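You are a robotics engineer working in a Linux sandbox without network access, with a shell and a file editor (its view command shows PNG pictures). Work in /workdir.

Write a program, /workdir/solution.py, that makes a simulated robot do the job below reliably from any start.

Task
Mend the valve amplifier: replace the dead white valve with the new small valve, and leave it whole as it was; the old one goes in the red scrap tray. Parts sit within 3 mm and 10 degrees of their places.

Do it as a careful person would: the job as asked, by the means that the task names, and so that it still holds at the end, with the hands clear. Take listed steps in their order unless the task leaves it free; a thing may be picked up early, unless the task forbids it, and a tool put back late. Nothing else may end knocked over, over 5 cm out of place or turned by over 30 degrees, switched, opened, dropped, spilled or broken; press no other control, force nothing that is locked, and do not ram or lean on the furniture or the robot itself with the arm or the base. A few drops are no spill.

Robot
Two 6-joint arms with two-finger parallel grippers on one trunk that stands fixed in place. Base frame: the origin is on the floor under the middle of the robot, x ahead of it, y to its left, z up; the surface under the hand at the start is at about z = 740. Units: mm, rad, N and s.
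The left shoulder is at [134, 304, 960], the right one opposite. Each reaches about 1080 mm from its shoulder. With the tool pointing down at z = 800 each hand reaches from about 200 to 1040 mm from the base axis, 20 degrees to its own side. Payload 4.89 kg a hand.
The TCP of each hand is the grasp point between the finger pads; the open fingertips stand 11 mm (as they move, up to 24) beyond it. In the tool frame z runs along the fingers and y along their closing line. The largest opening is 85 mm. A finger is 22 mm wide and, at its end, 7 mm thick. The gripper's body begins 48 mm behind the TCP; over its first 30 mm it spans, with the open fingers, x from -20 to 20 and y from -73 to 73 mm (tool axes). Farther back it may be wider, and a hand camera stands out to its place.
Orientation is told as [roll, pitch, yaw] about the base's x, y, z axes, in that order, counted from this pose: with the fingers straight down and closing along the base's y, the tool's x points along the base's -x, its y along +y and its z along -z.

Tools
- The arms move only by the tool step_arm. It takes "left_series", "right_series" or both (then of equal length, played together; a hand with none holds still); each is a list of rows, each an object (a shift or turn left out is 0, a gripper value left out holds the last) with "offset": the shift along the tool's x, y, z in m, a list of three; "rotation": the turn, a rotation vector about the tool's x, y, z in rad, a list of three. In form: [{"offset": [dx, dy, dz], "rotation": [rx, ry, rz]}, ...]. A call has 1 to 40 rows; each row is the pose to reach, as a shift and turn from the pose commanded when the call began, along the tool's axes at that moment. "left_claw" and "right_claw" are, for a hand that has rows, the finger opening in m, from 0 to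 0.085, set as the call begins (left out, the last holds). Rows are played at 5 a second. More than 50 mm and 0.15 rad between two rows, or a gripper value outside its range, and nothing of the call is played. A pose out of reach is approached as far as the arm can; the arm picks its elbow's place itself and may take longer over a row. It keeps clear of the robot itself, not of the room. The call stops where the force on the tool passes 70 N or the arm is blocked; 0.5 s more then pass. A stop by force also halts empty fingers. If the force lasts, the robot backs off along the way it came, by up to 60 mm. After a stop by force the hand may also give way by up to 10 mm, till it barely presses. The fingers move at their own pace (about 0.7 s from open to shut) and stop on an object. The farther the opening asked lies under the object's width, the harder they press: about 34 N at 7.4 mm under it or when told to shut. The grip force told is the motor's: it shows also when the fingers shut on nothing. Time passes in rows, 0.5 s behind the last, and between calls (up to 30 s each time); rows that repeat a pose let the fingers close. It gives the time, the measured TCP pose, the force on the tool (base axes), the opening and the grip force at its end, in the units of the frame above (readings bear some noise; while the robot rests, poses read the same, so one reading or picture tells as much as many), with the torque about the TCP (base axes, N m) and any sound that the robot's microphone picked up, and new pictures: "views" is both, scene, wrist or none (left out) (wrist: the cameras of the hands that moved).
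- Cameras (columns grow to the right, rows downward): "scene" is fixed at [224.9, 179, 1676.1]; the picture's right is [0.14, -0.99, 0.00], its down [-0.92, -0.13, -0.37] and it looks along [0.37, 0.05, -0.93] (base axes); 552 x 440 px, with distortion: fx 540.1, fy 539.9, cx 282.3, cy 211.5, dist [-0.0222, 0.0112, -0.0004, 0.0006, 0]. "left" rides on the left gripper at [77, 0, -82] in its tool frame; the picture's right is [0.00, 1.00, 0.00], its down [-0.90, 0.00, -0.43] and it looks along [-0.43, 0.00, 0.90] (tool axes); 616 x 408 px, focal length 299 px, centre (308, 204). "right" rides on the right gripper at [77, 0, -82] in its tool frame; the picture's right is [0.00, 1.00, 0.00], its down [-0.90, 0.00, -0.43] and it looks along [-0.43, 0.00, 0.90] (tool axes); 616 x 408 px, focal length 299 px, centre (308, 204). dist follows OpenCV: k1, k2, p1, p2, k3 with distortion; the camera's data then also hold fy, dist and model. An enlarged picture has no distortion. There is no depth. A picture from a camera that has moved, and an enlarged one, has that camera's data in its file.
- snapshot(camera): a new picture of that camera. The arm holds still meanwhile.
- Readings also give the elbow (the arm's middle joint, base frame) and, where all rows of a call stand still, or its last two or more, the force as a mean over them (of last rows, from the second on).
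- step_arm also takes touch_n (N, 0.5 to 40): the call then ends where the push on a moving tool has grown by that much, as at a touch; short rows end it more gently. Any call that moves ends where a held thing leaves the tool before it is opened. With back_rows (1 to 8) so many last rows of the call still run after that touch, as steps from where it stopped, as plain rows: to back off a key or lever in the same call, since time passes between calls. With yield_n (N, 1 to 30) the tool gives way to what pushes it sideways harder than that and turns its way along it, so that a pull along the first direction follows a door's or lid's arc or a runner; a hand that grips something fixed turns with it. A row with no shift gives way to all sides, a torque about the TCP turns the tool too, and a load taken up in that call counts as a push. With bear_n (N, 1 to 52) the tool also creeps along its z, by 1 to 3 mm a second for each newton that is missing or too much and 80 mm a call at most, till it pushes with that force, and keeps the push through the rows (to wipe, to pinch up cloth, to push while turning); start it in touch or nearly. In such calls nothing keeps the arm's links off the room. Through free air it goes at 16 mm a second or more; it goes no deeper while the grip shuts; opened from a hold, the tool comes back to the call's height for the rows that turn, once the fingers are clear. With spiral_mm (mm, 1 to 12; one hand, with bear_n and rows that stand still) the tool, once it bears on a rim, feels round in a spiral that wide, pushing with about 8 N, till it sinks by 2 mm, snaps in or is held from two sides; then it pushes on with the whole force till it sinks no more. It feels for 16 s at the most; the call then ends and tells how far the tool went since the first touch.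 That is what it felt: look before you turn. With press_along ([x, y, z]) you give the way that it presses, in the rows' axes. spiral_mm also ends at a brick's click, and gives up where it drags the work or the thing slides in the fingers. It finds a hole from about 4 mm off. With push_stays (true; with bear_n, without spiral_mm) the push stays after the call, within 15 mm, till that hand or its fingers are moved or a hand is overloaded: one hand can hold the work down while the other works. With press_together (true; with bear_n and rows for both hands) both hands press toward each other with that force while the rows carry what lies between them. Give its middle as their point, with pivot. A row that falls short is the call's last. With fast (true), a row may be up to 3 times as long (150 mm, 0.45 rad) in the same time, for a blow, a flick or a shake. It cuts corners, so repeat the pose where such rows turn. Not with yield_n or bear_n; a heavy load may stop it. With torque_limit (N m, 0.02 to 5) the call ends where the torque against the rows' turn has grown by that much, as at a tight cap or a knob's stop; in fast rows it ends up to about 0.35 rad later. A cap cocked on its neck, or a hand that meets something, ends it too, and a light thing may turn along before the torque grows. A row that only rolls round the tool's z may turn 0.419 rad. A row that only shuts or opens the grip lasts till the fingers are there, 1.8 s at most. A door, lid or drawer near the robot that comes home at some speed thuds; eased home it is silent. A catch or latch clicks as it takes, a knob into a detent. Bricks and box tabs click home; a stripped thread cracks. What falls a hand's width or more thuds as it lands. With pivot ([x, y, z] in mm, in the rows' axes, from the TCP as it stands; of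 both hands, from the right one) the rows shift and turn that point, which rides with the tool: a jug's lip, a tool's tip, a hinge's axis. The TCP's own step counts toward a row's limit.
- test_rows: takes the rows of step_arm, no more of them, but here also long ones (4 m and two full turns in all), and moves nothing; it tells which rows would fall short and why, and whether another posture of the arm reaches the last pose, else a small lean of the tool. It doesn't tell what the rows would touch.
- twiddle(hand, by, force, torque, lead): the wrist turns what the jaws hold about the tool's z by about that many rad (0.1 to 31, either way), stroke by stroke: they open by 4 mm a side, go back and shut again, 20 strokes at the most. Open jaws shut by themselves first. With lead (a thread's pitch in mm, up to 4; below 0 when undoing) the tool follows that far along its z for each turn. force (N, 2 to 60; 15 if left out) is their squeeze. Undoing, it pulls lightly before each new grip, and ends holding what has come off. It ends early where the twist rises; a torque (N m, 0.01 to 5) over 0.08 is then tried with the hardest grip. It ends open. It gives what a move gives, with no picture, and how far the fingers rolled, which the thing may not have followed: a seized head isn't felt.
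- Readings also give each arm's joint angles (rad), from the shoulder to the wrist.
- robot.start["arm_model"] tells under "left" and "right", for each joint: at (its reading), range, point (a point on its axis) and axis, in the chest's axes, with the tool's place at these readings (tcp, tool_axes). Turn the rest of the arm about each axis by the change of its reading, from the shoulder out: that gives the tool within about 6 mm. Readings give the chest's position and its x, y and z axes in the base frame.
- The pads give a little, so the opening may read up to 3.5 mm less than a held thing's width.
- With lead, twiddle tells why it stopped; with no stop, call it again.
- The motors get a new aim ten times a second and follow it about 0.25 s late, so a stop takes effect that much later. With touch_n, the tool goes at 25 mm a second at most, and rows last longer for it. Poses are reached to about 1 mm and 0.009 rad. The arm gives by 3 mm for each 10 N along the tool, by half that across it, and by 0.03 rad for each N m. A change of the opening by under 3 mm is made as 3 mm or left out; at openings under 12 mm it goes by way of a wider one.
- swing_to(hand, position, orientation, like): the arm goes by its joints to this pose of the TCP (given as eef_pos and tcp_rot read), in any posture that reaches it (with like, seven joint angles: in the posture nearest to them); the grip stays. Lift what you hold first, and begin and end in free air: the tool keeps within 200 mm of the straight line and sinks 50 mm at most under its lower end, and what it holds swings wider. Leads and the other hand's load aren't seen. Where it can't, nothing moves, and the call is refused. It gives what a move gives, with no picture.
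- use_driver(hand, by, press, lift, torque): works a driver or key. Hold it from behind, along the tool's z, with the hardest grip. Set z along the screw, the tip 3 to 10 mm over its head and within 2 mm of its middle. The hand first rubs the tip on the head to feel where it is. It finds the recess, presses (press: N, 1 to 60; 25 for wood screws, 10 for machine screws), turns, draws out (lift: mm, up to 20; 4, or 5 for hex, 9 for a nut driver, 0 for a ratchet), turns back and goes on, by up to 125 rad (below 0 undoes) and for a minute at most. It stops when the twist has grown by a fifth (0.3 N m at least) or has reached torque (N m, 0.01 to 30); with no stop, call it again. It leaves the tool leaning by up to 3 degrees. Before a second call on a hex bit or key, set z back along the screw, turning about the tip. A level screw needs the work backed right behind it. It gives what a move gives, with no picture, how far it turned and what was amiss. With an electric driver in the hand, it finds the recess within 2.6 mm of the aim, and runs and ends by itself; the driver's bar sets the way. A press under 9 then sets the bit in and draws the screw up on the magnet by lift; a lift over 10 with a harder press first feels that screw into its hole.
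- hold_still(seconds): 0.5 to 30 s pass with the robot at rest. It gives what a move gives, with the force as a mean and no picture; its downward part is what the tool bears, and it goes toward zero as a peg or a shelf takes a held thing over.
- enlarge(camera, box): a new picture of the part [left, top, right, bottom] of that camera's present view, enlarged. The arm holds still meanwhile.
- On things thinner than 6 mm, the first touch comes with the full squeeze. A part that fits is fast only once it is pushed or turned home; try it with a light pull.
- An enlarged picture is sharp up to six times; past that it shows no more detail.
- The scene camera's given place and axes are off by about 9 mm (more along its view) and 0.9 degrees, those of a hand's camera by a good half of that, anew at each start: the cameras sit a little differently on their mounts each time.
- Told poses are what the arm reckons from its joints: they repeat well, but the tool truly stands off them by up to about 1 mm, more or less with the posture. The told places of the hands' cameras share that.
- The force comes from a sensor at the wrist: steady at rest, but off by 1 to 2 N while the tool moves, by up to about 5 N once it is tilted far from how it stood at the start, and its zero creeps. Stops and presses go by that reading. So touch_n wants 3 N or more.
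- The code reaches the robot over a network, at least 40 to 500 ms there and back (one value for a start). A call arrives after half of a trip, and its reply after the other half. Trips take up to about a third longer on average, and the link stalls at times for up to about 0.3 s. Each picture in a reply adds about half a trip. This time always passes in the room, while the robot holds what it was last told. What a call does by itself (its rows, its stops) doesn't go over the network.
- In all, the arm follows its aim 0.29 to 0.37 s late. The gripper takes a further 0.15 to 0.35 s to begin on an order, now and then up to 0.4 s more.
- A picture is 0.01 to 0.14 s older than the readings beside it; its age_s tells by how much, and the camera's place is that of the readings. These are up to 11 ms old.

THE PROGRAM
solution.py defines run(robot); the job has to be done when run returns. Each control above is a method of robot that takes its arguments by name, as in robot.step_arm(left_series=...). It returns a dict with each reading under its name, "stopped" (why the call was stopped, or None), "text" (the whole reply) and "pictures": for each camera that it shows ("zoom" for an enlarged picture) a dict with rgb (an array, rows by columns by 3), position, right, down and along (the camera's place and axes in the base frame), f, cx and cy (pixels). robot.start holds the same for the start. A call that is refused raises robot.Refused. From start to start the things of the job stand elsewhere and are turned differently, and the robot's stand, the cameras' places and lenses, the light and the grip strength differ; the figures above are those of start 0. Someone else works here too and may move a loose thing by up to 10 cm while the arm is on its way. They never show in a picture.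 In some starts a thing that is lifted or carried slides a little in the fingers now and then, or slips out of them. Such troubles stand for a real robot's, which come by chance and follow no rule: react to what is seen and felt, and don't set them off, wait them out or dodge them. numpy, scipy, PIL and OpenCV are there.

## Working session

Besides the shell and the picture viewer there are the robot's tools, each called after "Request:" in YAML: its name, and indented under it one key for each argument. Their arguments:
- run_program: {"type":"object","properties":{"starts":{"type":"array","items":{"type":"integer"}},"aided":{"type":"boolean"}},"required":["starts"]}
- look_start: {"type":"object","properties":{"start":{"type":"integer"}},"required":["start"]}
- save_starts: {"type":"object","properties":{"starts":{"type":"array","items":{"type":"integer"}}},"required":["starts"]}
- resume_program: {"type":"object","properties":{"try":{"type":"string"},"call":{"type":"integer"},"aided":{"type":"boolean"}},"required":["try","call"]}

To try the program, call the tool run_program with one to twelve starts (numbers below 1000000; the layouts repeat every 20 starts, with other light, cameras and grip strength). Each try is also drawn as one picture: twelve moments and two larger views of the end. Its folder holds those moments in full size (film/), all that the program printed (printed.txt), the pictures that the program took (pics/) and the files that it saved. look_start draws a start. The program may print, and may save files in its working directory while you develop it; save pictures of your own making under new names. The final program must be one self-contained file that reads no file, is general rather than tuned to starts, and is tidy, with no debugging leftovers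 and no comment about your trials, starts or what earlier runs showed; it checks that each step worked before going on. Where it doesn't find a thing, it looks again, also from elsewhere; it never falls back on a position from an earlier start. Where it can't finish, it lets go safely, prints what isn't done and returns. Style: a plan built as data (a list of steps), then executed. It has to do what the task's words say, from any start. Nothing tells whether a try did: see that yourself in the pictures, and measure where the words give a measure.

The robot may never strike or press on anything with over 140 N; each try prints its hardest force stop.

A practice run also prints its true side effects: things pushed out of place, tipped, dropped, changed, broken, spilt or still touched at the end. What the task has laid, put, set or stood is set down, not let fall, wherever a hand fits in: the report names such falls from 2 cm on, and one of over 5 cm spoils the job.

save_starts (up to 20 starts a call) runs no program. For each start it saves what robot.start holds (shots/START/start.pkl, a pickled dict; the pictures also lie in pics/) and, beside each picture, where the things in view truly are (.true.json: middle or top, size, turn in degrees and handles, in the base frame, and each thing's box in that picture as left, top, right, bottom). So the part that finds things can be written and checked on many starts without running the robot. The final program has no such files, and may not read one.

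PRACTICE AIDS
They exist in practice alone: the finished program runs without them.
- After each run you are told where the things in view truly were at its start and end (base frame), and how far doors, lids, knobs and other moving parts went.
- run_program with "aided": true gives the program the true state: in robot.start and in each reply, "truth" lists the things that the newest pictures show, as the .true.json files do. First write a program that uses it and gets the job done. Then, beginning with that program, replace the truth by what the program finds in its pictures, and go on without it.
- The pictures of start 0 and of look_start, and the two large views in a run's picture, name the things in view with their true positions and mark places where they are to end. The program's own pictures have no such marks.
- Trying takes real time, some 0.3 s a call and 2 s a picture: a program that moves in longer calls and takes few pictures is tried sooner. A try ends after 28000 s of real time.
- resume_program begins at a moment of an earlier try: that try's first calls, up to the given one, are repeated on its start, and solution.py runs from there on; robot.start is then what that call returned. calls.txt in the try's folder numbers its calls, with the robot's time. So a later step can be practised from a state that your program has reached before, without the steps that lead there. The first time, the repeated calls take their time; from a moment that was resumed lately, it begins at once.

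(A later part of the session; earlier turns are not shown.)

```bash
cd /workdir; cat dev/p2_vision.py
```

```text
# ------------------------------------------------------------------------------------ pictures

Look = namedtuple("Look", "shade warm red grain")
Match = namedtuple("Match", "points pixels normals weights")
# Credit is what the thing's outline adds to the score of its colours, or takes from it.
Find = namedtuple("Find", "score pose credit", defaults=[0.0])


class View:
    """A picture of the hand camera, as maps of shade, warmth, redness and grain."""

    def __init__(self, picture, mount_error, distance):
        self.told = frame(picture["position"], picture["along"], np.array(picture["right"]))
        self.mount_error = mount_error
        self.focal, self.centre = picture["f"], np.array([picture["cx"], picture["cy"]]) - 0.5
        self.scale = self.focal / distance
        self.rgb = picture["rgb"].astype(np.float32)
        self.sharp = self.maps(0.8)
        self.soft = self.maps(max(0.6, 0.7 * self.scale))

    def maps(self, blur):
        rgb = cv2.GaussianBlur(self.rgb, (0, 0), blur)
        floor = 0.1 * float(rgb.mean()) + 3
        light, shade = np.log(rgb + floor), np.log(rgb.mean(axis=2) + floor)
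        slope = np.hypot(*np.gradient(shade)) * np.float32(self.scale)
        grain = cv2.GaussianBlur(slope, (0, 0), 1.5 * self.scale)
        return np.dstack([shade, light[..., 0] - light[..., 2], light[..., 0] - light[..., 1], grain])

    @property
    def pose(self):
        return self.told @ rigid(self.mount_error[:3], self.mount_error[3:])

    def project(self, points, pose=None):
        local = place(inverse(self.pose if pose is None else pose), points)
        return self.centre + self.focal * local[..., :2] / np.maximum(local[..., 2:], 1.0)

    def without(self, boxes, margin=0.0):
        """This view with all that these rounded boxes cover blanked out."""
        blind = np.zeros(self.rgb.shape[:2], np.uint8)
        corners = np.array(list(itertools.product((-1, 1), repeat=3)))
        camera = self.pose
        for pose, half, rounding in boxes:
            points = place(pose, corners * half)
            halo = (rounding + margin) * np.array([camera[:3, :3] @ heading(a) for a in circle(10)])
            points = (points[:, None] + halo).reshape(-1, 3)
            points = points[(points - camera[:3, 3]) @ camera[:3, 2] > 10]
            if len(points) > 2:
                cv2.fillConvexPoly(blind, cv2.convexHull(self.project(points).astype(np.int32)), 1)
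        view = copy.copy(self)
        view.sharp, view.soft = (np.where(blind[..., None], np.float32("nan"), m) for m in (self.sharp, self.soft))
        return view

    @staticmethod
    def read(maps, pixels):
        flat = pixels.reshape(-1, pixels.shape[-2], 2).astype(np.float32)
        values = cv2.remap(maps, flat, None, cv2.INTER_LINEAR, borderValue=[math.nan] * 4)
        return values.reshape(*pixels.shape[:-1], maps.shape[2])

    def means(self, points):
        """The mean look of each row of points; NaN where too few of them are in sight."""
        values = self.read(self.soft, self.project(points))
        seen = np.isfinite(values[..., 0]).sum(axis=-1)
        total = np.nansum(values, axis=-2).T
        return Look(*np.where(seen >= min(5, 0.4 * points.shape[-2]), total / np.maximum(seen, 1), np.nan))


# A template has groups of probe points in a thing's frame, and a rule that turns their mean looks
# into clues which are about 1 each where the thing is. Laid gives the thing's pose at (x, y, yaw).
class Template(namedtuple("Template", "probes rule laid period least drum", defaults=[0.5, None])):
    @property
    def centre(self):
        return place(inverse(self.laid(0)), self.laid(0)[2, 3] * Z)

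    @property
    def size(self):
        return max(np.linalg.norm(points - self.centre, axis=1).max() for points in self.probes.values())

    def yaw_of(self, pose):
        return bearing((pose @ inverse(self.laid(0)))[:3, 0])


def lattice(xs, ys, zs):
    return np.array(list(itertools.product(xs, ys, zs)), float)


def ring(radius, z, count=12):
    return np.array([heading(a) * radius + Z * z for a in circle(count)])


def oblong(x, y, z):
    steps = np.linspace(-0.75, 0.75, 5)
    return np.vstack([lattice([side], steps * y, [z]) for side in (-x, x)] +
                     [lattice(steps * x, [side], [z]) for side in (-y, y)])


def standing(floor):
    return lambda yaw: rigid(Z * floor, Z * yaw)


def scan(views, template, spots, yaws):
    """The best score of a template among the spots (x, y) and yaws, and where it was reached."""
    best, shifts = (-math.inf, None, None), np.column_stack([spots, np.zeros(len(spots))])[:, None]
    for yaw in yaws:
        probes = {name: shifts + place(template.laid(yaw), points) for name, points in template.probes.items()}
        clues = np.tanh([template.rule(**{name: view.means(p) for name, p in probes.items()}) for view in views])
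        seen = np.isfinite(clues).sum(axis=0)
        clues = np.where(seen > 0, np.nansum(clues, axis=0) / np.maximum(seen, 1), 0.2)
        scores = clues.mean(axis=0) + clues.min(axis=0).clip(max=0.2) - 0.2
        if scores.max() > best[0]:
            best = (float(scores.max()), spots[scores.argmax()], yaw)
    return best


def search(views, template, centre, reach, step=5.0, yaw=0.0, swing=math.pi):
    """Scan the ground about centre coarsely, then ever more finely about the best place."""
    reach, turn, swing = np.broadcast_to(reach, 2), min(0.26, swing / 3), min(swing, template.period / 2)
    for _ in range(3):
        xs, ys = (np.arange(-r, r + step / 2, step) for r in reach)
        yaws = yaw + np.arange(-swing, swing + 1e-3, turn) if template.period else [yaw]
        score, centre, yaw = scan(views, template, lattice(xs, ys, [0])[:, :2] + centre[:2], yaws)
        reach, step, swing, turn = (step * 1.2,) * 2, step * 0.3, turn, turn / 3
    return Find(score, moved(template.laid(yaw), [*centre, 0]))


def standing_can(floor):
    def rule(rim, wall, mouth, around):
        return [(around.warm - rim.warm) / 0.6, (around.warm - wall.warm) / 0.5, -rim.warm / 0.7,
                (mouth.warm - rim.warm + 0.5) / 0.8]

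    probes = {"rim": ring(17, CAN.length), "wall": np.vstack([ring(19, 15, 7), ring(19, 55, 7)]),
              "mouth": ring(4, CAN.length - 5, 4), "around": np.vstack([ring(27, CAN.length), ring(34, 0)])}
    return Template(probes, rule, standing(floor), 0.0, 0.6, CAN.drum)


def lying_can(floor):
    def rule(body, left, right, front, back):
        return [(side.warm - body.warm) / 0.6 for side in (left, right, front, back)] + [-body.warm / 0.7]

    along, across = np.linspace(8, 84, 6), (-14, 0, 14)
    probes = {"body": lattice([0], (-17, 0, 17), np.linspace(3, 89, 6)),
              "left": lattice([0], [25], along), "right": lattice([0], [-25], along),
              "front": lattice([0], across, [-7]), "back": lattice([0], across, [99])}
    return Template(probes, rule, lambda yaw: lying(CAN, 0, 0, yaw, floor), math.pi, 0.5, CAN.drum)


def lying_valve(floor):
    def rule(base, beside, pins, glass, dome, left, right, ends):
        return [(beside.shade - base.shade) / 0.35, (dome.shade - base.shade) / 0.6,
                (pins.grain - base.grain) / 0.06, (pins.grain + dome.grain - 2 * ends.grain) / 0.12,
                (glass.grain - left.grain) / 0.05, (glass.grain - right.grain) / 0.05,
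                2 - 5 * (left.grain + right.grain + beside.grain + ends.grain) / (pins.grain + dome.grain + 1e-3) / 2]

    along = np.linspace(42, 80, 5)
    probes = {"base": lattice([0], (-12, -6, 6, 12), (18, 25, 32)), "beside": lattice([0], (-21, 21), (18, 25, 32)),
              "pins": lattice([0], (-7, 0, 7), (3, 9)), "glass": lattice([0], (-6, 0, 6), (40, 47, 58, 69)),
              "dome": lattice([0], (-7, 0, 7), (75, 81)), "ends": lattice([0], (-9, 0, 9), (-9, 95)),
              "left": lattice([0], [21], along), "right": lattice([0], [-21], along)}
    return Template(probes, rule, lambda yaw: lying(VALVE, 0, 0, yaw, floor), math.tau, 0.75, VALVE.drum)


def filled_block_rule(edge, corners, around, **_):
    return [(edge.red - around.red) / 0.25, (corners.red - around.red) / 0.25, edge.warm / 0.5]


def block_rule(hole, collar, **rest):
    return [(collar.shade - hole.shade) / 1.2, (collar.red - rest["around"].red) / 0.25, *filled_block_rule(**rest)]


def tray_rule(floor, **sides):
    return [floor.red / 0.7] + [(sides["rim%d" % i].red - sides["beyond%d" % i].red) / 0.9 for i in range(4)]


def leaflet_rule(foot, below, left, beyond_left, right, beyond_right):
    return [(foot.shade - below.shade) / 0.9, (left.shade - beyond_left.shade) / 0.9,
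            (right.shade - beyond_right.shade) / 0.9]


def wall_rule(bench, wall, beyond):
    return [(bench.warm - wall.warm) / 0.3, (bench.warm - beyond.warm) / 0.3]


BLOCK = Template({"hole": ring(7, 20, 6), "collar": ring(14, 22), "edge": oblong(27, 27, 22),
                  "corners": lattice((-26, 26), (-26, 26), [22]), "around": oblong(35, 35, 22)},
                 block_rule, standing(TABLE), math.pi / 2, 0.5, HOLE)
FILLED_BLOCK = BLOCK._replace(rule=filled_block_rule, drum=None)
TRAY = Template({"floor": lattice((-40, 0, 40), (-25, 0, 25), [4]),
                 **{"rim%d" % i: side for i, side in enumerate(np.split(oblong(62, 42, 32), 4))},
                 **{"beyond%d" % i: side for i, side in enumerate(np.split(oblong(69, 49, 32), 4))}},
                tray_rule, standing(TABLE), math.pi)
LEAFLET = Template({"foot": lattice([0], np.linspace(-200, 200, 17), (4, 14)),
                    "below": lattice([0], np.linspace(-200, 200, 17), (-6, -20)),
                    **{name: lattice([0], ys, np.linspace(5, 80, 5)) for name, ys in (
                        ("left", (195, 205)), ("beyond_left", (216, 226)),
                        ("right", (-195, -205)), ("beyond_right", (-216, -226)))}},
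                   leaflet_rule, lambda yaw: standing(TABLE)(yaw) @ rigid(turn=Y * 0.46), math.tau)
WALL = Template({name: lattice(np.linspace(-200, 150, 15), ys, [0]) for name, ys in (
    ("bench", (-12, -5)), ("wall", (5, 12)), ("beyond", (25, 40)))}, wall_rule, standing(TABLE), math.tau)


def outline(view, drum, pose):
    """Points of a drum's outline, their pixels, and the way across the edge in which the map rises."""
    eye, core = place(inverse(pose), view.pose[:3, 3]), Z * (drum.low + drum.high) / 2
    facing, half = bearing(eye), math.acos(min(0.9, drum.radius / math.hypot(*eye[:2])))
    marks = [(heading(facing + side * half) * drum.radius + Z * z, Z, core)
             for side in (-1, 1) for z in np.arange(drum.low + 2, drum.high - 1, 3.0)]
    arcs = [(drum.radius + drum.lip, drum.low, eye[2] < drum.low)]
    if drum.is_top or eye[2] < drum.high + 20:
        arcs.append((drum.radius, drum.high, drum.is_top and eye[2] > drum.high))
    for radius, z, face_seen in arcs:
        marks += [(heading(facing + a) * radius + Z * z, heading(facing + a + math.pi / 2), core)
                  for a in circle(48) - math.pi if (abs(a) > half) == face_seen]
    for radius, z, lighter in drum.ledges:
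        marks += [(heading(a) * radius + Z * z, heading(a + math.pi / 2), heading(a) * (radius - lighter) + Z * z)
                  for a in facing + np.linspace(-0.7, 0.7, 9) if eye[2] > z + 40]
    points, directions, darker = np.array(marks).transpose(1, 0, 2)
    pixels = view.project(place(pose, points))
    normals = unit(view.project(place(pose, points + 0.1 * directions)) - pixels)[:, ::-1] * [1, -1]
    normals *= np.sign(np.sum(normals * (pixels - view.project(place(pose, darker))), axis=1, keepdims=True))
    return points, pixels, normals


def match(view, drum, pose, reach):
    """Look for the drum's edges within reach of where they would be at this pose."""
    points, pixels, normals = outline(view, drum, pose)
    gap = max(2, round(0.7 * view.scale))
    span = round(reach * view.scale) + gap + 1
    offsets = np.arange(-span, span + 1)
    tracks = pixels[:, None] + offsets[:, None] * normals[:, None]
    values, colours = view.read(view.sharp, tracks)[..., drum.channel], view.read(view.rgb, tracks)
    rises = np.nan_to_num(values[:, 2 * gap:] - values[:, :-2 * gap])
    peaks = (rises * np.exp(-0.5 * (offsets[gap:-gap] / span) ** 2)).argmax(axis=1)
    crest = np.abs(offsets - offsets[peaks + gap, None]) <= gap + 1
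    mass = np.linalg.norm(np.gradient(np.nan_to_num(colours), axis=1), axis=2) ** 3 * crest + 1e-12
    shifts = (mass * offsets).sum(axis=1) / mass.sum(axis=1)
    weights = np.clip(rises[np.arange(len(points)), peaks] / drum.step, 0, 1)
    keep = np.isfinite(values).all(axis=1)
    return Match(points[keep], (pixels + shifts[:, None] * normals)[keep], normals[keep], weights[keep])


def misfit(view, found, pose, camera=None):
    """How far, in mm, the edges that were found lie from the outline at this pose."""
    return np.sum((view.project(place(pose, found.points), camera) - found.pixels) * found.normals, axis=1) / view.scale


def agreement(view, found, pose):
    return float(np.sum(found.weights * (np.abs(misfit(view, found, pose)) < 0.7)) / max(len(found.weights), 30))


def settle(misfits, found, values, spread, tolerance):
    """Robust least squares. Each picture's edges count as eight readings that are good to 0.2 mm."""
    trust = np.concatenate([f.weights ** 2 * 8 / max(len(f.weights), 20) / 0.2 ** 2 for f in found])
    for _ in range(5):
        now = misfits(values)
        slope = np.array([misfits(values + 1e-3 * step) - now for step in np.diag(spread)]) / 1e-3
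        weights = trust / (1 + (now / tolerance) ** 2)
        values = values - spread * np.linalg.solve(slope * weights @ slope.T + np.eye(len(spread)),
                                                   slope @ (weights * now) + values / spread)
    return values


def align(view, drum, model, spread, reaches=(5.0, 2.5, 1.2, 1.2)):
    """Fit the pose model(values) to the drum's edges; spread is how far each value may be from 0."""
    values = np.zeros(len(spread))
    for reach in reaches:
        found = match(view, drum, model(values), reach)
        values = settle(lambda v: misfit(view, found, model(v)), [found], values, np.array(spread), 0.3 * reach)
    return Find(agreement(view, found, model(values)), model(values))


def in_fingers(tool, pose, shifts, swing):
    """A held part's pose once swung between the pads, and shifts across, between and along them."""
    swung = turned(pose, tool[:3, 3], tool[:3, 1] * swing)
    return swung, shifts @ np.array([np.cross(tool[:3, 1], swung[:3, 2]), tool[:3, 1], swung[:3, 2]])


def align_held(view, drum, tool, pose, spread):
    return align(view, drum, lambda v: moved(*in_fingers(tool, pose, v[:3], v[3])), spread, (2.0, 1.2, 1.2))


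def comb(view, drum, candidates):
    """The pose whose outline lies best on edges. Each candidate is a pose, shifts of it and their costs."""
    best = Find(-math.inf, None)
    for pose, shifts, costs in candidates:
        points, _, normals = outline(view, drum, pose)
        pixels, gap = view.project(place(pose, points) + shifts[:, None]), 0.6 * view.scale * normals
        rises = (view.read(view.sharp, pixels + gap) - view.read(view.sharp, pixels - gap))[..., drum.channel]
        scores = np.nan_to_num(np.clip(rises / drum.step, -0.3, 1), nan=0.3).mean(axis=1) - costs
        if scores.max() > best.score:
            best = Find(scores.max(), moved(pose, shifts[scores.argmax()]))
    return best.pose


def search_held(view, drum, tool, pose):
    """The likeliest pose of a held part that was at this pose and may have slid or swung since."""
    shifts = lattice(np.arange(-3, 3.1), [0], np.arange(-36, 10.1))
    costs = np.abs(shifts) @ (0.015, 0, 0.004)
    return comb(view, drum, [(*in_fingers(tool, pose, shifts, swing), costs + 0.3 * abs(swing))
                             for swing in degrees(*range(-35, 36))])


def align_resting(view, drum, pose):
    """Fit a thing that rests on the level, some mm from this pose, to the drum's edges."""
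    def swung(start, angle):
        return turned(start, place(start, Z * (drum.low + drum.high) / 2), Z * angle)

    shifts = lattice(*[np.arange(-12, 12.1)] * 2, [0])
    costs = 0.008 * np.linalg.norm(shifts, axis=1)
    pose = comb(view, drum, [(swung(pose, a), shifts, costs + 0.3 * abs(a)) for a in degrees(*range(-12, 13, 3))])
    return align(view, drum, lambda v: moved(swung(pose, v[2]), v * [1, 1, 0]), (2, 2, 0.06), (2.0, 1.2, 1.2))


def sliding(pose):
    return lambda values: moved(pose, values)


def pinpoint(view, template, pose, reach):
    """Search closely for a thing about this pose, either way round, and let its edges decide and refine."""
    centre, yaw, finds = place(pose, template.centre), template.yaw_of(pose), []
    for way, span in [(0, 1), (0, reach), (math.pi, reach)][:2 + (template.period > math.pi)]:
        found = search([view], template, centre, span, 3, yaw + way, 0.3 if span < 20 else math.pi / 2)
        if template.drum:
            edges = align_resting(view, template.drum, found.pose)
            found = Find(found.score, edges.pose if edges.score > 0.55 else found.pose, 0.8 * (edges.score - 0.55))
        finds.append(found)
    return max(finds, key=lambda find: find.score + find.credit)


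def calibrate(views, can):
    """Find how the camera sits on its mount, and the can's place, from several views of the can."""
    shifts = [(search([view], standing_can(DECK), can[:3, 3], 24, 3).pose - can)[:3, 3] for view in views]
    poses = [align(view, CAN.drum, sliding(moved(can, shift)), (4, 4, 6)).pose for view, shift in zip(views, shifts)]
    values, spread = np.zeros(9), np.array([5, 5, 5, 0.012, 0.012, 0.012, 10, 10, 0.5])

    def misfits(guess):
        pose, mount = moved(can, guess[6:]), rigid(guess[:3], guess[3:6])
        return np.concatenate([misfit(view, f, pose, view.told @ mount) for view, f in zip(views, found)])

    for tolerance in (5.0, 0.6, 0.4):
        found = [match(view, CAN.drum, pose, 1.3) for view, pose in zip(views, poses)]
        values = settle(misfits, found, values, spread, tolerance)
        views[0].mount_error[:] = values[:6]
        poses = [moved(can, values[6:])] * len(views)
    return Find(float(np.median([agreement(view, f, poses[0]) for view, f in zip(views, found)])), poses[0])


def stripe(view, pose):
    """How plainly the valve's stripe shows, and the valve's pose with its x axis through the stripe."""
    facing = bearing(place(inverse(pose), view.pose[:3, 3]))
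    angles = facing + np.radians(np.arange(-78, 78.1, 0.5))
    points = np.array([[heading(a) * VALVE.drum.radius + Z * z for z in (19, 22, 25, 28, 31)] for a in angles])
    shade = np.median(view.read(view.sharp, view.project(place(pose, points)))[..., 0], axis=1)
    count, step = len(shade) - 40, np.nan_to_num
    at = {k: shade[20 + k:20 + k + count] for k in (-20, -18, -7, 7, 18, 20)}
    plain = step(np.minimum(at[-7] - np.maximum(at[-18], at[-20]), at[7] - np.maximum(at[18], at[20])))
    best = plain.argmax()
    mass = np.maximum(plain - 0.5 * plain[best], 0) * (np.abs(np.arange(count) - best) < 14) + 1e-12
    return Find(float(plain[best]), pose @ spin(float(mass @ angles[20:-20] / mass.sum())))


def upside_down(view, can):
    """Whether a standing can shows the thin rim of its foot, and not the broad ring of its top."""
    mouth, inner, rim = view.means(np.array([place(can, ring(r, CAN.length, 24)) for r in (10, 16, 19.5)])).shade
    return rim - inner > 0.5 and inner - mouth < 0.3


class Eyes:
    """Takes the hand camera to where it sees a place, and takes pictures."""

    def __init__(self, pilot):
        self.pilot, self.arm, self.room = pilot, pilot.arm, pilot.room
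        picture = self.arm.robot.start["pictures"][self.arm.side]
        self.mount = inverse(self.arm.pose) @ frame(picture["position"], picture["along"], np.array(picture["right"]))
        self.size, self.focal = np.array(picture["rgb"].shape[1::-1]), picture["f"]
        self.error = np.zeros(6)

    def shoot(self, target, radius=math.inf, own=False):
        """A picture of the ball of this radius about target; own if that is the thing in the hand."""
        local = place(inverse(self.arm.pose @ self.mount @ rigid(self.error[:3], self.error[3:])), target)
        depth = max(local[2], 30.0)
        half = self.size * np.clip(self.focal * radius / depth / self.size[1], 1 / 12, 1 / 2)
        centre = np.clip(self.size / 2 + self.focal * local[:2] / depth, half, self.size - half)
        box = [int(round(edge)) for edge in np.r_[centre - half, centre + half]]
        picture = self.arm.robot.enlarge(camera=self.arm.side, box=box)["pictures"]["zoom"]
        view, fingers = View(picture, self.error, depth), finger_boxes(self.arm.pose, self.arm.opening)
        if own:
            return view.without(fingers[:2])
        return view.without(fingers + ball_boxes(self.arm.pose, self.pilot.load), 2.0)

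    def visit(self, target, distance, yaw=0.0, pitch=0.35, aside=(0.0, 0.0)):
        """Bring target before the camera, aside from the middle of the picture by these slopes."""
        loaded, options = len(self.pilot.load) > 0, []
        asides = [(-0.55, -0.25), (0.55, -0.25)] if loaded else [aside]
        for turn, nod, roll, farther, slopes in itertools.product(
                (0, 0.5, -0.5, 1, -1, 2, -2), (0, -0.2, -0.4, -0.65), (0, 0.2, -0.2, 0.4), (1, 1.3), asides):
            tool = attitude(yaw + turn, pitch + nod, roll)
            camera = tool @ self.mount
            ray = camera[:3, :3] @ unit(np.r_[slopes, 1.0])
            pose = moved(tool, target - farther * distance * ray - camera[:3, 3])
            options.append(Option(abs(turn) + 2 * (abs(nod) + abs(roll)) + 4 * (farther - 1), [pose], ray))

        def hidden(ray):
            sight = np.array([[*(target - ray * along), 0.0] for along in np.arange(70, distance, 20)])
            return 3.0 * (self.room.clearance(sight, ("unseen",)) < 12)

        self.pilot.reach(options, None if loaded else FULLY_OPEN, sequel=hidden)
```

```bash
cd /workdir; sed -n 1,380p dev/p3_job.py
```

```text
# ------------------------------------------------------------------------------------- the job

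# Where, counted from the socket, the can is best stood and a part is best laid to be taken anew.
CAN_SPOT, SPARE_SPOT = (-150, 45), (-150, 180)


@dataclass(eq=False)
class Part:
    name: str
    kind: Kind
    where: str  # "socket", "loose" (in it, not home), "standing", "lying", "tray", "hand" or "lost"
    pose: np.ndarray = None

    @property
    def gape(self):
        return 2 * self.kind.girth + 16


# A way that a thing may be found: as this template, on these things, within reach of centre.
Haunt = namedtuple("Haunt", "where template shown centre reach", defaults=[(), None, None])


class Bench:
    """What is known of the bench, and the looks that keep it up to date."""

    def __init__(self, robot):
        self.arm, self.room = Arm(robot, "left"), Room()
        self.pilot = Pilot(self.arm, self.room)
        self.eyes = Eyes(self.pilot)
        self.can = Part("can", CAN, "socket")
        self.old = Part("dead valve", VALVE, "socket")
        self.new = Part("new valve", VALVE, "lost")
        self.socket = self.block = self.tray = self.held = self.grip = None
        self.grip_seen, self.overviews = False, []

    # ---- bookkeeping

    def near(self, x, y, z=TABLE):
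        """A point counted from the socket: x away from the amplifier's front, y to the left."""
        return place(self.socket, (-x, -y, z - DECK))

    def seat(self, part):
        return moved(self.socket, Z * part.kind.seat)

    def perch(self):
        """Where a valve's foot is when it stands in the block."""
        return rigid((*self.block[:2, 3], BLOCK_TOP - SPIGOT))

    def held_pose(self):
        return self.arm.pose @ inverse(self.grip)

    def held_by_top(self):
        return self.grip[2, 2] < -0.9

    def note(self, part, where, pose=None):
        part.where, part.pose = where, part.pose if pose is None else pose
        self.room.forget(part.name)
        if where not in ("hand", "lost"):
            self.room.put_part(part.name, part.kind, part.pose)
        if self.held is part and where != "hand":
            self.held, self.pilot.load = None, np.zeros((0, 4))

    def note_grip(self, part, grip):
        self.note(part, "hand")
        self.held, self.grip, self.pilot.load = part, grip, part_balls(part.kind, inverse(grip))

    def note_socket(self, pose):
        self.socket = frame((*pose[:2, 3], DECK), Z, pose[:3, 0])
        body = moved(self.socket, -Z * DECK) @ spin(math.pi)
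        for name, boxes in (("chassis", CHASSIS), ("fittings", FITTINGS), ("pedals", PEDALS)):
            self.room.put(name, body, boxes)
        self.pilot.crossings = [self.near(-170, y)[:2] for y in (0, 170)]
        for part in (self.can, self.old):
            if part.where == "socket":
                self.note(part, "socket", self.seat(part))

    def note_block(self, pose):
        self.block = pose
        self.room.put("block", pose, [((0, 0, 11), (30, 30, 11), 0)])

    def note_tray(self, pose):
        self.tray = pose
        self.room.put("tray", pose, TRAY_WALLS)

    def lose(self, part, trouble):
        """Give a part up as lost. Till it is found it may stand anywhere about its last place."""
        self.note(part, "lost", self.held_pose() if self.held is part else None)
        x, y, z = middle(part.kind, part.pose)
        self.room.put("unseen", rigid((x, y, TABLE)), [((0, 0, 0), (25, 25, min(z + 45, DECK + 95) - TABLE), 0)])
        return Trouble("the %s %s" % (part.name, trouble))

    # ---- looking

    def masked(self, view, shown=()):
        return view.without(self.room.boxes(("table", "trunk", "wall", "unseen", *shown)), 3.0)

    def glance(self, template, pose, shown, reach=12.0):
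        """Look from where the hand is at a thing that ought to be at about this pose."""
        view = self.eyes.shoot(place(pose, template.centre), template.size + reach + 10)
        return pinpoint(self.masked(view, shown), template, pose, reach)

    def confirm(self, haunt, pose):
        """Go and look closely at a thing that ought to be at about this pose: its pose, or None."""
        with contextlib.suppress(NoRoom):
            self.eyes.visit(place(pose, haunt.template.centre), 240)
            found = self.glance(haunt.template, pose, haunt.shown, 42.0)
            off = np.abs(place(found.pose, haunt.template.centre) - haunt.centre)[:2] if haunt.reach else None
            if found.score + found.credit > haunt.template.least and (off is None or np.all(off - 8 < haunt.reach)):
                return found.pose

    def locate(self, name, haunts, middles):
        """Look for a thing about these points, then from other sides. Returns its haunt and pose."""
        for yaw, around in itertools.product((0.0, 1.0, -1.0), middles):
            with contextlib.suppress(NoRoom):
                self.eyes.visit(around, 300 if self.held else 400, yaw)
                view, finds = self.eyes.shoot(around), []
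                for haunt in haunts:
                    seen = self.masked(view, haunt.shown)
                    for _ in range(2):
                        found = search([seen], haunt.template, *(haunt[3:] if haunt.reach else (around, 220)))
                        finds.append((haunt.template.least - found.score, haunt, found.pose))
                        seen = seen.without([(found.pose @ rigid(haunt.template.centre), np.zeros(3), 30)])
                for doubt, haunt, pose in sorted(finds, key=lambda find: find[0])[:3]:
                    pose = self.confirm(haunt, pose) if doubt < 0.08 else None
                    if pose is not None:
                        return haunt, pose
        raise Trouble("the %s is not to be seen" % name)

    def refind(self, name, haunt, last, usual):
        self.room.forget(name)
        pose = None if last is None else self.confirm(haunt, last)
        return pose if pose is not None else self.locate(name, [haunt], [usual if last is None else last[:3, 3]])[1]

    def find_block(self, template=BLOCK):
        self.note_block(self.refind("block", Haunt("", template), self.block, self.near(20, 300)))

    def find_tray(self):
        self.note_tray(self.refind("tray", Haunt("", TRAY, [self.old.name]), self.tray, self.near(20, -190)))

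    def haunts(self, part):
        deck = (["chassis"], self.near(38, 55), (85, 170))
        if part is self.can:
            shown = (["chassis", "fittings", self.old.name, self.new.name], *deck[1:])
            return [Haunt("standing", standing_can(TABLE)), Haunt("standing", standing_can(DECK), *shown),
                    Haunt("lying", lying_can(TABLE)), Haunt("lying", lying_can(DECK), *deck)]
        tray = [Haunt("tray", lying_valve(TRAY_FLOOR), ["tray"], self.tray[:3, 3], 50)] if part is self.old else []
        block = [Haunt("lying", lying_valve(BLOCK_TOP), ["block"], self.block[:3, 3], 22)]
        return tray + block + [Haunt("lying", lying_valve(TABLE)), Haunt("lying", lying_valve(DECK), *deck)]

    def find(self, part):
        """Look for a part: where it was last, then all over the bench."""
        was = part.where
        self.note(part, "lost")
        where, pose = self.find_in_holder(part) or self.find_on_bench(part, was)
        if where == "standing" and part is self.can:
            pose = frame(pose[:3, 3], Z, self.socket[:3, 0])
        if where == "standing" and apart(pose, self.socket) < 8:
            where = "loose"
        self.note(part, where, pose)
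        self.room.forget("unseen")

    def find_in_holder(self, part):
        """Look for a valve that was last upright in or over the socket or the block."""
        found, upright = None, part.kind is VALVE and part.pose is not None and part.pose[2, 2] > 0.5
        if upright and apart(part.pose, self.socket) < 80:
            found = self.study(part, self.seat(part), (180, 250, 110), (0.7, 0.7, 5))
        elif upright and apart(part.pose, self.block) < 80:
            block, look = self.block, lambda: self.study(part, self.perch(), (270, 190, 340), (3, 3, 0.3))
            found = look()
            if not found:
                self.find_block(FILLED_BLOCK)
                if apart(block, self.block) > 6:
                    found = look()
                else:
                    self.note_block(block)
        return found and ("standing", found.pose)

    def find_on_bench(self, part, was):
        last, haunts = part.pose, self.haunts(part)
        for haunt in haunts:
            if haunt.where == was and abs(haunt.template.laid(0)[2, 3] - last[2, 3]) < 10:
                pose = self.confirm(haunt, last)
                if pose is not None:
                    return haunt.where, pose
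        middles = [self.near(0, 280), self.near(-120, 40), self.near(60, -130)]
        if last is not None:
            middles.insert(0, np.r_[middle(part.kind, last)[:2], TABLE])
        haunt, pose = self.locate(part.name, haunts, middles)
        return haunt.where, pose

    def portrait(self, part, pose, own=False):
        drum = part.kind.drum
        return self.eyes.shoot(place(pose, Z * (drum.low + drum.high) / 2), (drum.high - drum.low) * 0.6 + 22, own)

    def sight(self, part, pose, play=(3.0, 3.0, 0.5)):
        """From where the hand is: how well an upright part shows near this pose, its pose, the view."""
        view = self.portrait(part, pose)
        finds = [align(view, part.kind.drum, sliding(moved(pose, Z * rise)), play) for rise in (0, 2 * play[2])]
        best = max(finds, key=lambda find: find.score - 0.01 * find.pose[2, 3])
        return best.score, best.pose, view

    def study(self, valve, foot, sides, play):
        """Look at an upright valve from these bearings till its stripe shows. None if there is no valve.

        The pose found has its x axis through the stripe, or else, with no score, to the side not seen.
        """
        unseen, at = np.zeros(3), None
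        self.room.put_part("unseen", VALVE, foot)
        for side in degrees(*sides):
            with contextlib.suppress(NoRoom):
                self.eyes.visit(place(foot, Z * 25), 170, wrap(side - math.pi), -0.25)
                score, pose, view = self.sight(valve, foot, play)
                if score > 0.5:
                    found = stripe(view, pose)
                    if found.score > 0.2:
                        return found
                    unseen, at = unseen + heading(bearing((pose - view.pose)[:3, 3])), pose[:3, 3]
        return None if at is None else Find(0.0, frame(at, Z, unseen))

    def inspect(self, play=None):
        """Measure how the held part sits in the fingers: within play, or else wherever it has slid."""
        part, tool, pose = self.held, self.arm.pose, self.held_pose()
        view = self.portrait(part, pose, True)
        if play is None:
            pose, play = search_held(view, part.kind.drum, tool, pose), (1.5, 0.4, 2.0, 0.03)
        found = align_held(view, part.kind.drum, tool, pose, play)
        self.grip_seen = found.score > 0.45
        if self.grip_seen:
            self.note_grip(part, inverse(found.pose) @ tool)
        return view

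    def free_spots(self, wish, radius):
        """The best few bare places on the bench before the amplifier, with their costs."""
        spots = []
        for x, y in itertools.product(range(-120, -211, -30), range(-135, 331, 45)):
            spot = self.near(x, y)
            probes = (spot + lattice(*[np.linspace(-radius, radius, 7)] * 2, [0]))[None]
            bare = any(view.means(probes).grain[0] < 0.02 for view in self.overviews)
            if self.room.clearance(np.array([[*spot, radius]]), ("table",)) > 0:
                spots.append((math.hypot(x - wish[0], y - wish[1]) / 100 + 3 * (not bare), spot))
        return sorted(spots, key=lambda spot: spot[0])[:6]


class Handler(Bench):
    """Picks parts up, carries them and puts them down."""

    def __init__(self, robot):
        super().__init__(robot)
        self.arm.watch, self.width = self.check_held, 0.0
        self.mishaps = (Trouble, robot.Refused, ValueError)

    def check_held(self):
        part = self.held
        if part and self.arm.opening < self.width - 2:
            trouble = self.lose(part, "has slipped out of the fingers")
            self.arm.line(moved(self.arm.aim, Z * 50), claw=part.gape)
            raise trouble

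    # ---- places, as lists of (cost, pose)

    def stands(self, part):
        """Where a part may be stood up: the can on the bare bench, a valve in the block."""
        spots = self.free_spots(CAN_SPOT, 45) if part is self.can else [(0.0, self.perch()[:3, 3])]
        return [(cost, rigid(spot, Z * yaw)) for cost, spot in spots for yaw in circle(24)]

    def beds(self):
        """Where the dead valve may be laid in the tray, best with its top toward the robot."""
        yaws = [(abs(turn), bearing(self.tray[:3, 0]) + half + turn)
                for half in (0, math.pi) for turn in degrees(0, 12, -12, 24, -24)]
        return [(cost + 0.3 * (1 + math.cos(yaw)), lying(VALVE, *self.tray[:2, 3], yaw, TRAY_FLOOR))
                for cost, yaw in yaws]

    def rests(self, part):
        """Where a part may be laid on the bare bench."""
        return [(cost + 0.2 * abs(yaw - math.pi), lying(part.kind, *spot[:2], yaw))
                for cost, spot in self.free_spots(SPARE_SPOT, 65) for yaw in circle(12)]

    @staticmethod
    def placings(places, grip, hover, sag=0.0):
        """Options to put a part down with this grip; a lying one is rolled till the hand is on top."""
        for cost, pose in places:
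            if pose[2, 2] < 0.5:
                pose, sag = pose @ spin(-bearing(-grip[:3, 2])), 0.0
            goal = pose @ grip
            yield Option(cost, [moved(goal, Z * hover), moved(goal, -Z * sag), backed(goal, 55)], pose)

    @staticmethod
    def takings(pose, grips, lift):
        """Options to take a part that is at this pose."""
        for cost, grip in grips:
            yield Option(cost, [backed(pose @ grip, 55), pose @ grip, moved(pose @ grip, Z * lift)], grip)

    def sequel(self, part, places):
        """A function that tells what it costs to put the part at one of these places with a grip."""
        known = {}

        def cost(grip):
            key = (round(grip[2, 0], 1), round(grip[2, 2], 1), round(grip[2, 3] / 4))
            if key not in known:
                best = self.pilot.choose(self.placings(places, grip, 40, 7.0), part.gape - 6, (part.name,))
                known[key] = best.cost if best else math.inf
            return known[key]

        return cost

    # ---- picking up

    def approach(self, part, grips, lift, sequel=None, wider=0.0):
        """Take the open fingers to just before the part, for the best of these grips; return that grip."""
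        options = self.takings(part.pose, grips, lift)
        inside = (self.old.name, self.new.name) if part is self.can and part.where != "lying" else ()
        return self.pilot.reach(options, part.gape + wider, (part.name, *inside), sequel=sequel).note

    def grasp(self, part, grip, lift):
        """From just before the part: go in, shut the fingers and lift it."""
        goal, upright = part.pose @ grip, part.pose[2, 2] > 0.5
        self.arm.line(backed(goal, 40), rest=1)
        blocked = self.arm.line(goal, 5.0, touch_n=10)
        if not blocked:
            self.arm.fingers(2 * part.kind.radius - 10)
        if blocked or not 2 * part.kind.radius - 4 < self.arm.opening < 2 * part.kind.girth + 4:
            self.arm.fingers(max(part.gape, self.arm.opening))
            self.arm.line(backed(goal, 55), 10.0)
            raise self.lose(part, "did not come between the fingers")
        self.width = min(self.arm.opening, 2 * part.kind.radius)
        self.note_grip(part, squared(inverse(part.pose) @ self.arm.pose))
        self.inspect((2.0, 0.7, 0.4, 0.02) if upright else (0.7, 0.7, 3.0, 0.02))
        self.lift(lift)

    def lift(self, height):
        """Draw the held part straight up till it is seen to have risen this far, should it slide."""
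        goal = self.held_pose()[2, 3] + height
        for _ in range(3):
            loose, top = (moved(self.arm.aim, Z * rise) for rise in (min(height, 16), height))
            self.arm.play(between(self.arm.aim, loose, 2.5, 0.1) + between(loose, top, 12, 0.1))
            self.inspect()
            height = goal - self.held_pose()[2, 3] if self.grip_seen else 20
            if height < 4:
                return

    def pick_up(self, part, places):
        """Pick a lying part up so that it can be put at one of these places; lay it better at need."""
        rolls, any_lean = degrees(0, 8, -8, 16, -16), degrees(0, 12, -12, 24, -24, 36, -36, 46, -46)
        choices = [(side_grips(part.kind, LEANS, rolls), self.sequel(part, places), 0),
                   (side_grips(part.kind, any_lean, rolls), None, 0),
                   (side_grips(part.kind, any_lean, rolls[:3], degrees(15, -15, 25, -25)), None, 10),
                   (side_grips(part.kind, any_lean, rolls, degrees(0, 10, -10)), None, -9)]
        for grips, sequel, wider in choices:
            with contextlib.suppress(NoRoom):
                grip = self.approach(part, grips, 40, sequel, wider)
                break
        else:
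            raise NoRoom("the hand has no room at the %s" % part.name)
        template = (lying_valve if part.kind is VALVE else lying_can)(part.pose[2, 3] - part.kind.girth)
        seen = self.glance(template, part.pose, (part.name, "chassis", "block", "tray"))
        off = place(inverse(part.pose), middle(part.kind, seen.pose)) - Z * part.kind.length / 2
        if seen.score < 0.6 * template.least or abs(off[1]) > 6 or abs(off[2]) > 14:
            raise self.lose(part, "is not where it was")
        self.grasp(part, grip, 40)
        if not sequel:
            self.lay_better(places)

    def take(self, part, places):
        """Get a part that is lying about or lost into the hand, unless it is found to be well placed."""
        for _ in range(3):
            if part.where in ("lost", "lying"):
                self.find(part)
            if part.where != "lying":
                return
            self.pick_up(part, places)
        if part.where == "lying":
            raise Trouble("the %s lies awkwardly" % part.name)

    def take_by_top(self, part):
        """Get a part into the fingers from above, with the camera on the side of its x axis."""
        if part.where == "hand" and self.held_by_top():
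            return
        self.stand_up(part)
```

```bash
cd /workdir; sed -n 381,710p dev/p3_job.py
```

```text
        if part.kind is VALVE:
            self.find(part)
        if part.pose[2, 2] < 0.5:
            raise Trouble("the %s does not stand" % part.name)
        lift = 100 if part is self.can and part.where != "standing" else 30
        grip = self.approach(part, top_grips(part.kind), lift)
        score, pose, view = self.sight(part, part.pose)
        if part is self.can and upside_down(view, pose):
            self.turn_over(part)
            raise Trouble("the can stood upside down")
        if score < 0.35:
            raise self.lose(part, "is not where it was")
        if part is self.can:
            self.note(part, part.where, pose)
        self.grasp(part, grip, lift)

    def take_by_side(self, part, places):
        """Take an upright part so that it can be laid at one of these places."""
        grips = [(cost + 0.2 * abs(wrap(yaw)), spin(yaw) @ grip) for yaw in circle(18)
                 for cost, grip in side_grips(part.kind, LEANS)]
        self.grasp(part, self.approach(part, grips, 25, self.sequel(part, places)), 25)

    def turn_over(self, part):
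        """Lay down a part that stands on its head, so that it can be picked up the right way round."""
        self.take_by_side(part, self.rests(part))
        self.note_grip(part, rigid(Z * part.kind.length, X * math.pi) @ self.grip)
        self.lay_better(self.stands(part))

    # ---- putting down

    def carry(self, places, hover, ignore=(), sequel=None):
        """Bring the held part over the best of these places, anew if it has swung; return that place."""
        for _ in range(3):
            grip = self.grip
            pose = self.pilot.reach(self.placings(places, grip, hover), None, ignore, self.held.gape - 6, sequel).note
            self.inspect()
            if np.linalg.norm(turn_of(inverse(grip) @ self.grip)) < 0.15:
                break
        return pose

    def lay_better(self, places):
        """Lay the held part on the bench so that it can be taken anew for one of these places."""
        part, then = self.held, self.sequel(self.held, places)

        def retaking(pose):
            grips = [(cost, grip) for cost, grip in side_grips(part.kind, LEANS) if grip[2, 0] < 0]
            best = self.pilot.choose(self.takings(frame(pose[:3, 3], pose[:3, 2], Z), grips, 40), part.gape, (), then)
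            return best.cost if best else 5.0

        self.set_down(self.carry(self.rests(part), 55, (), retaking), "lying")

    def deliver(self, places, hover):
        """Carry the held part; if it is held too awkwardly for these places, lay it down to take it anew."""
        with contextlib.suppress(NoRoom):
            pose = self.carry(places, hover)
            if self.grip_seen or self.held_by_top():
                return pose
        self.lay_better(places)
        raise Trouble("the part was held awkwardly")

    def feel_down(self, goal, beyond):
        """Go down to goal and on, slowly at the end. Returns how far short of goal it touched, or None."""
        slow = moved(goal, Z * 4)
        rows = between(self.arm.aim, slow, 4.0, 0.05) + between(slow, moved(goal, -Z * beyond), 1.3, 0.05)
        return float((self.arm.pose - goal)[2, 3]) if self.arm.play(rows, touch_n=5) else None

    def press(self, force, rows, **options):
        self.arm.play([self.arm.aim] * rows, bear_n=force, press_along=(-self.arm.aim[2, :3]).tolist(), **options)

    def feel_in(self, goal, beyond, spiral):
        """Like feel_down, but where the held part lands on a rim, feel round for the hole."""
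        short = self.feel_down(goal, beyond)
        if short is not None and 6 < short < 20 and spiral:
            self.press(6, 3, spiral_mm=spiral)
            short = float((self.arm.pose - goal)[2, 3])
        return short

    def set_down(self, pose, where):
        """The held part hangs over its place: lower it till it rests there, and let go."""
        part, goal = self.held, pose @ self.grip
        self.arm.line(moved(goal, Z * max(20.0, (self.arm.aim - goal)[2, 3])), rest=1)
        short = self.feel_in(goal, 12.0, 6 if part.kind is VALVE and where == "standing" else 0)
        if short is None or short > (8 if self.grip_seen or where == "standing" else 35):
            self.arm.line(moved(self.arm.aim, Z * 25), 10.0)
            raise Trouble("the %s found no footing" % part.name)
        self.release(where, pose)

    def release(self, where, pose):
        part = self.held
        self.arm.fingers(part.gape - 6)
        self.note(part, where, pose)
        self.arm.line(backed(self.arm.aim, 55), 10.0, rest=1)

    def stand_up(self, part):
        """Get a part that is lying, lost or in the hand to stand."""
        self.take(part, self.stands(part))
        if part.where != "hand":
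            return
        now = bearing(self.held_pose()[:3, 0])
        pose = self.deliver([(cost + 0.2 * abs(wrap(bearing(pose[:3, 0]) - now)), pose)
                             for cost, pose in self.stands(part)], 35)
        if part.kind is VALVE:
            self.check_place(BLOCK, self.block, "block", self.find_block)
        self.set_down(pose, "standing")
        score, pose, _ = self.sight(part, pose)
        if score < 0.35:
            raise self.lose(part, "does not stand")
        if part is self.can:
            self.note(part, "standing", pose)

    def check_place(self, template, pose, name, find):
        """With the hand over the tray or the block, see that it is still there."""
        seen = self.glance(template, pose, [name])
        if seen.score < 0.3 or apart(seen.pose, pose) > 9:
            find()
            raise Trouble("the %s is not where it was" % name)

    def push_home(self, part):
        """The held part hangs over the socket: lower it, feel it in and press till it clicks."""
        self.arm.heard = ""
        for twist in degrees(0, 5, -5) if part.kind is VALVE else [0.0]:
            seated = self.seat(part) @ spin(twist) @ self.grip
            self.arm.line(moved(seated, Z * 20), 5.0, rest=1)
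            if (self.feel_in(seated, 5.0, 4) or 0) < 6:
                break
        else:
            self.arm.line(moved(seated, Z * 30), 4.0)
            raise Trouble("the %s does not go in" % part.name)
        self.press(30, 6)
        if not self.clicked():
            self.press(42, 6)
        self.release("socket", self.seat(part))
        if not self.clicked():
            self.note(part, "loose")
            raise Trouble("the %s has not clicked home" % part.name)

    def clicked(self):
        heard = self.arm.heard
        return max(heard.rfind("snap"), heard.rfind("click")) > heard.rfind("pop")

    def let_go(self):
        """Put whatever is in the hand on the bench, as gently as may be."""
        for places, where in ((self.stands, "standing"), (self.rests, "lying")):
            with contextlib.suppress(*self.mishaps):
                if self.held:
                    self.set_down(self.carry(places(self.held), 35), where)
        with contextlib.suppress(*self.mishaps):
            if self.held:
                self.feel_down(moved(self.arm.aim, -Z * 4), self.arm.aim[2, 3] - TABLE)
                self.release("lost", None)


class Job(Handler):
    """The steps of the repair. Each takes up from whatever state a failed try has left."""

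    def __init__(self, robot):
        super().__init__(robot)
        self.spare = Arm(robot, "right")

    def survey(self):
        self.spare.line(moved(attitude(0), (420, -350, 1100)), 45, 0.14)
        self.room.put("unseen", np.eye(4), [((900, 200, TABLE), (600, 600, 265), 0)])
        for x, y in ((680, 170), (800, 170), (560, 170), (680, 0), (680, 300)):
            around = np.array([x, y, TABLE])
            self.eyes.visit(around, 470, pitch=0.25)
            self.overviews = [self.eyes.shoot(around)]
            found = search(self.overviews, standing_can(DECK), around, 280, 4)
            if found.score > 0.55:
                break
        else:
            raise Trouble("the blue can is not to be seen")
        self.note_socket(found.pose @ spin(math.pi))
        for x, y in ((90, -90), (40, 250)):
            self.eyes.visit(self.near(x, y), 430)
            self.overviews.append(self.eyes.shoot(self.near(x, y)))
        views = [self.masked(view) for view in self.overviews]
        wall = search(views[-1:], WALL, self.near(0, 500), (0, 220), 4, 0, 0.1)
        leaflet = search(views, LEAFLET, self.near(220, 60), (100, 200), 8, 0, 0.3)
        if wall.score > 0.4:
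            self.room.put("wall", wall.pose, [((0, 500, 0), (2000, 500, 2000), 0)])
        self.room.put("leaflet", leaflet.pose, [((10, 0, 148), (12, 214, 152), 0)])
        self.room.forget("unseen")

    def calibrate(self):
        views, target = [], self.near(0, 0, DECK + 60)
        for yaw, pitch, distance, aside in (
                (1.5, 0, 175, (0, 0)), (0.4, 0.1, 230, (0.65, -0.1)), (0, -0.1, 300, (0, -0.3)),
                (-0.4, 0.1, 230, (-0.65, -0.1)), (-1.5, 0, 175, (0, 0)), (0, 0, 175, (0, 0))):
            self.eyes.visit(target, distance, yaw, pitch, aside)
            views.append(self.eyes.shoot(target, 65))
        found = calibrate(views, self.seat(self.can))
        if found.score < 0.6:
            self.eyes.error[:] = 0
            raise Trouble("the views of the can do not agree")
        self.note_socket(found.pose)

    def find_things(self):
        right, left = self.overviews[-2:]
        block = search([self.masked(left)], BLOCK, self.near(0, 300), (250, 170))
        tray = search([self.masked(right)], TRAY, self.near(0, -190), (250, 150))
        if block.score > BLOCK.least:
            self.note_block(block.pose)
        else:
            self.find_block()
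        if tray.score > TRAY.least:
            self.note_tray(tray.pose)
        else:
            self.find_tray()
        valve = search([self.masked(left)], lying_valve(TABLE), self.near(0, 250), (280, 220))
        if valve.score > 0.8:
            self.note(self.new, "lying", valve.pose)
        else:
            self.find(self.new)

    def remove_can(self):
        can = self.can
        if can.where == "lost":
            self.find(can)
        if can.where not in ("lying", "hand") and can.pose[2, 3] > TABLE + 20:
            self.take_by_top(can)
        self.stand_up(can)

    def read_key(self):
        found = self.study(self.old, self.seat(self.old), (180, 210, 150, 300, 60), (1, 1, 1))
        if not found or not found.score:
            raise Trouble("the dead valve's stripe is not to be seen")
        self.note_socket(frame(self.socket[:3, 3], Z, found.pose[:3, 0]))
        self.room.forget("unseen")

    def scrap_old(self):
        old = self.old
        if old.where != "hand":
            self.find_tray()
        self.take(old, self.beds())
        if old.where in ("socket", "loose"):
            self.take_by_side(old, self.beds())
        if old.where == "hand":
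            pose = self.deliver(self.beds(), 45)
            self.check_place(TRAY, self.tray, "tray", self.find_tray)
            self.set_down(pose, "tray")
        self.find(old)
        if old.where != "tray":
            raise Trouble("the dead valve is not in the tray")

    def stand_new(self):
        self.stand_up(self.new)

    def fit_new(self):
        new = self.new
        self.take_by_top(new)
        self.carry([(0.0, self.seat(new))], 30)
        hover = moved(self.seat(new), Z * 20)
        for _ in range(3):
            found = stripe(self.inspect(), self.held_pose())
            if found.score < 0.35:
                self.stand_up(new)
                raise Trouble("the new valve's stripe is not to be seen")
            self.note_grip(new, inverse(found.pose) @ self.arm.pose)
            if np.abs(place(self.held_pose(), ring(16, 0)) - place(hover, ring(16, 0)))[:, :2].max() < 0.5:
                break
            self.carry([(0.0, self.seat(new))], 20)
        self.push_home(new)
        self.find(new)
        off = inverse(self.seat(new)) @ new.pose
        if np.linalg.norm(off[:3, 3]) > 4 or abs(bearing(off[:3, 0])) > math.radians(8):
            raise Trouble("the new valve does not sit in its place")
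        self.note(new, "socket", self.seat(new))

    def fit_can(self):
        can = self.can
        self.take_by_top(can)
        if apart(self.held_pose(), self.socket) > 8 or self.held_pose()[2, 3] > DECK + 80:
            self.carry([(0.0, self.seat(can))], 105, (self.new.name,))
            self.arm.line(moved(self.seat(can) @ self.grip, Z * 96), rest=1)
            if self.arm.line(moved(self.seat(can) @ self.grip, Z * 22), 5.0, rest=2, touch_n=6):
                self.arm.line(moved(self.arm.aim, Z * (DECK + 105 - self.held_pose()[2, 3])), 10.0)
                raise Trouble("the can does not go over the valve")
        self.inspect()
        self.push_home(can)
        self.eyes.visit(self.near(0, 0, DECK + 60), 200, pitch=-0.2)
        score, pose, _ = self.sight(can, self.seat(can), (1, 1, 3))
        if score < 0.5 or np.linalg.norm((pose - self.socket)[:3, 3]) > 4:
            raise self.lose(can, "does not sit in its place")

    def draw_back(self):
        self.pilot.reach([Option(cost, [moved(attitude(0), self.near(x, y, DECK + 250))])
                          for cost, (x, y) in enumerate(((-200, 220), (-140, 220), (-140, 120), (-100, 0)))])


Step = namedtuple("Step", "name action tries")

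PLAN = [
    Step("survey the bench", Job.survey, 3),
    Step("find the socket", Job.calibrate, 3),
    Step("find the tray, the block and the new valve", Job.find_things, 3),
    Step("take the can off and stand it aside", Job.remove_can, 10),
    Step("find the way round that the socket is keyed", Job.read_key, 2),
    Step("lay the dead valve in the red tray", Job.scrap_old, 10),
    Step("see where the block is now", Job.find_block, 2),
    Step("stand the new valve in its block", Job.stand_new, 10),
    Step("push the new valve home", Job.fit_new, 10),
    Step("put the can back on", Job.fit_can, 10),
    Step("see that the dead valve is still in the tray", Job.scrap_old, 4),
    Step("draw the hand back", Job.draw_back, 2),
]


def run(robot):
    job = Job(robot)
    for number, step in enumerate(PLAN):
        for _ in range(step.tries):
            try:
                step.action(job)
                break
            except job.mishaps as mishap:
                print("%s: %s" % (step.name, mishap))
        else:
            job.let_go()
            print("Not done: " + "; ".join(left.name for left in PLAN[number:]))
            return
    print("The valve is replaced.")
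```

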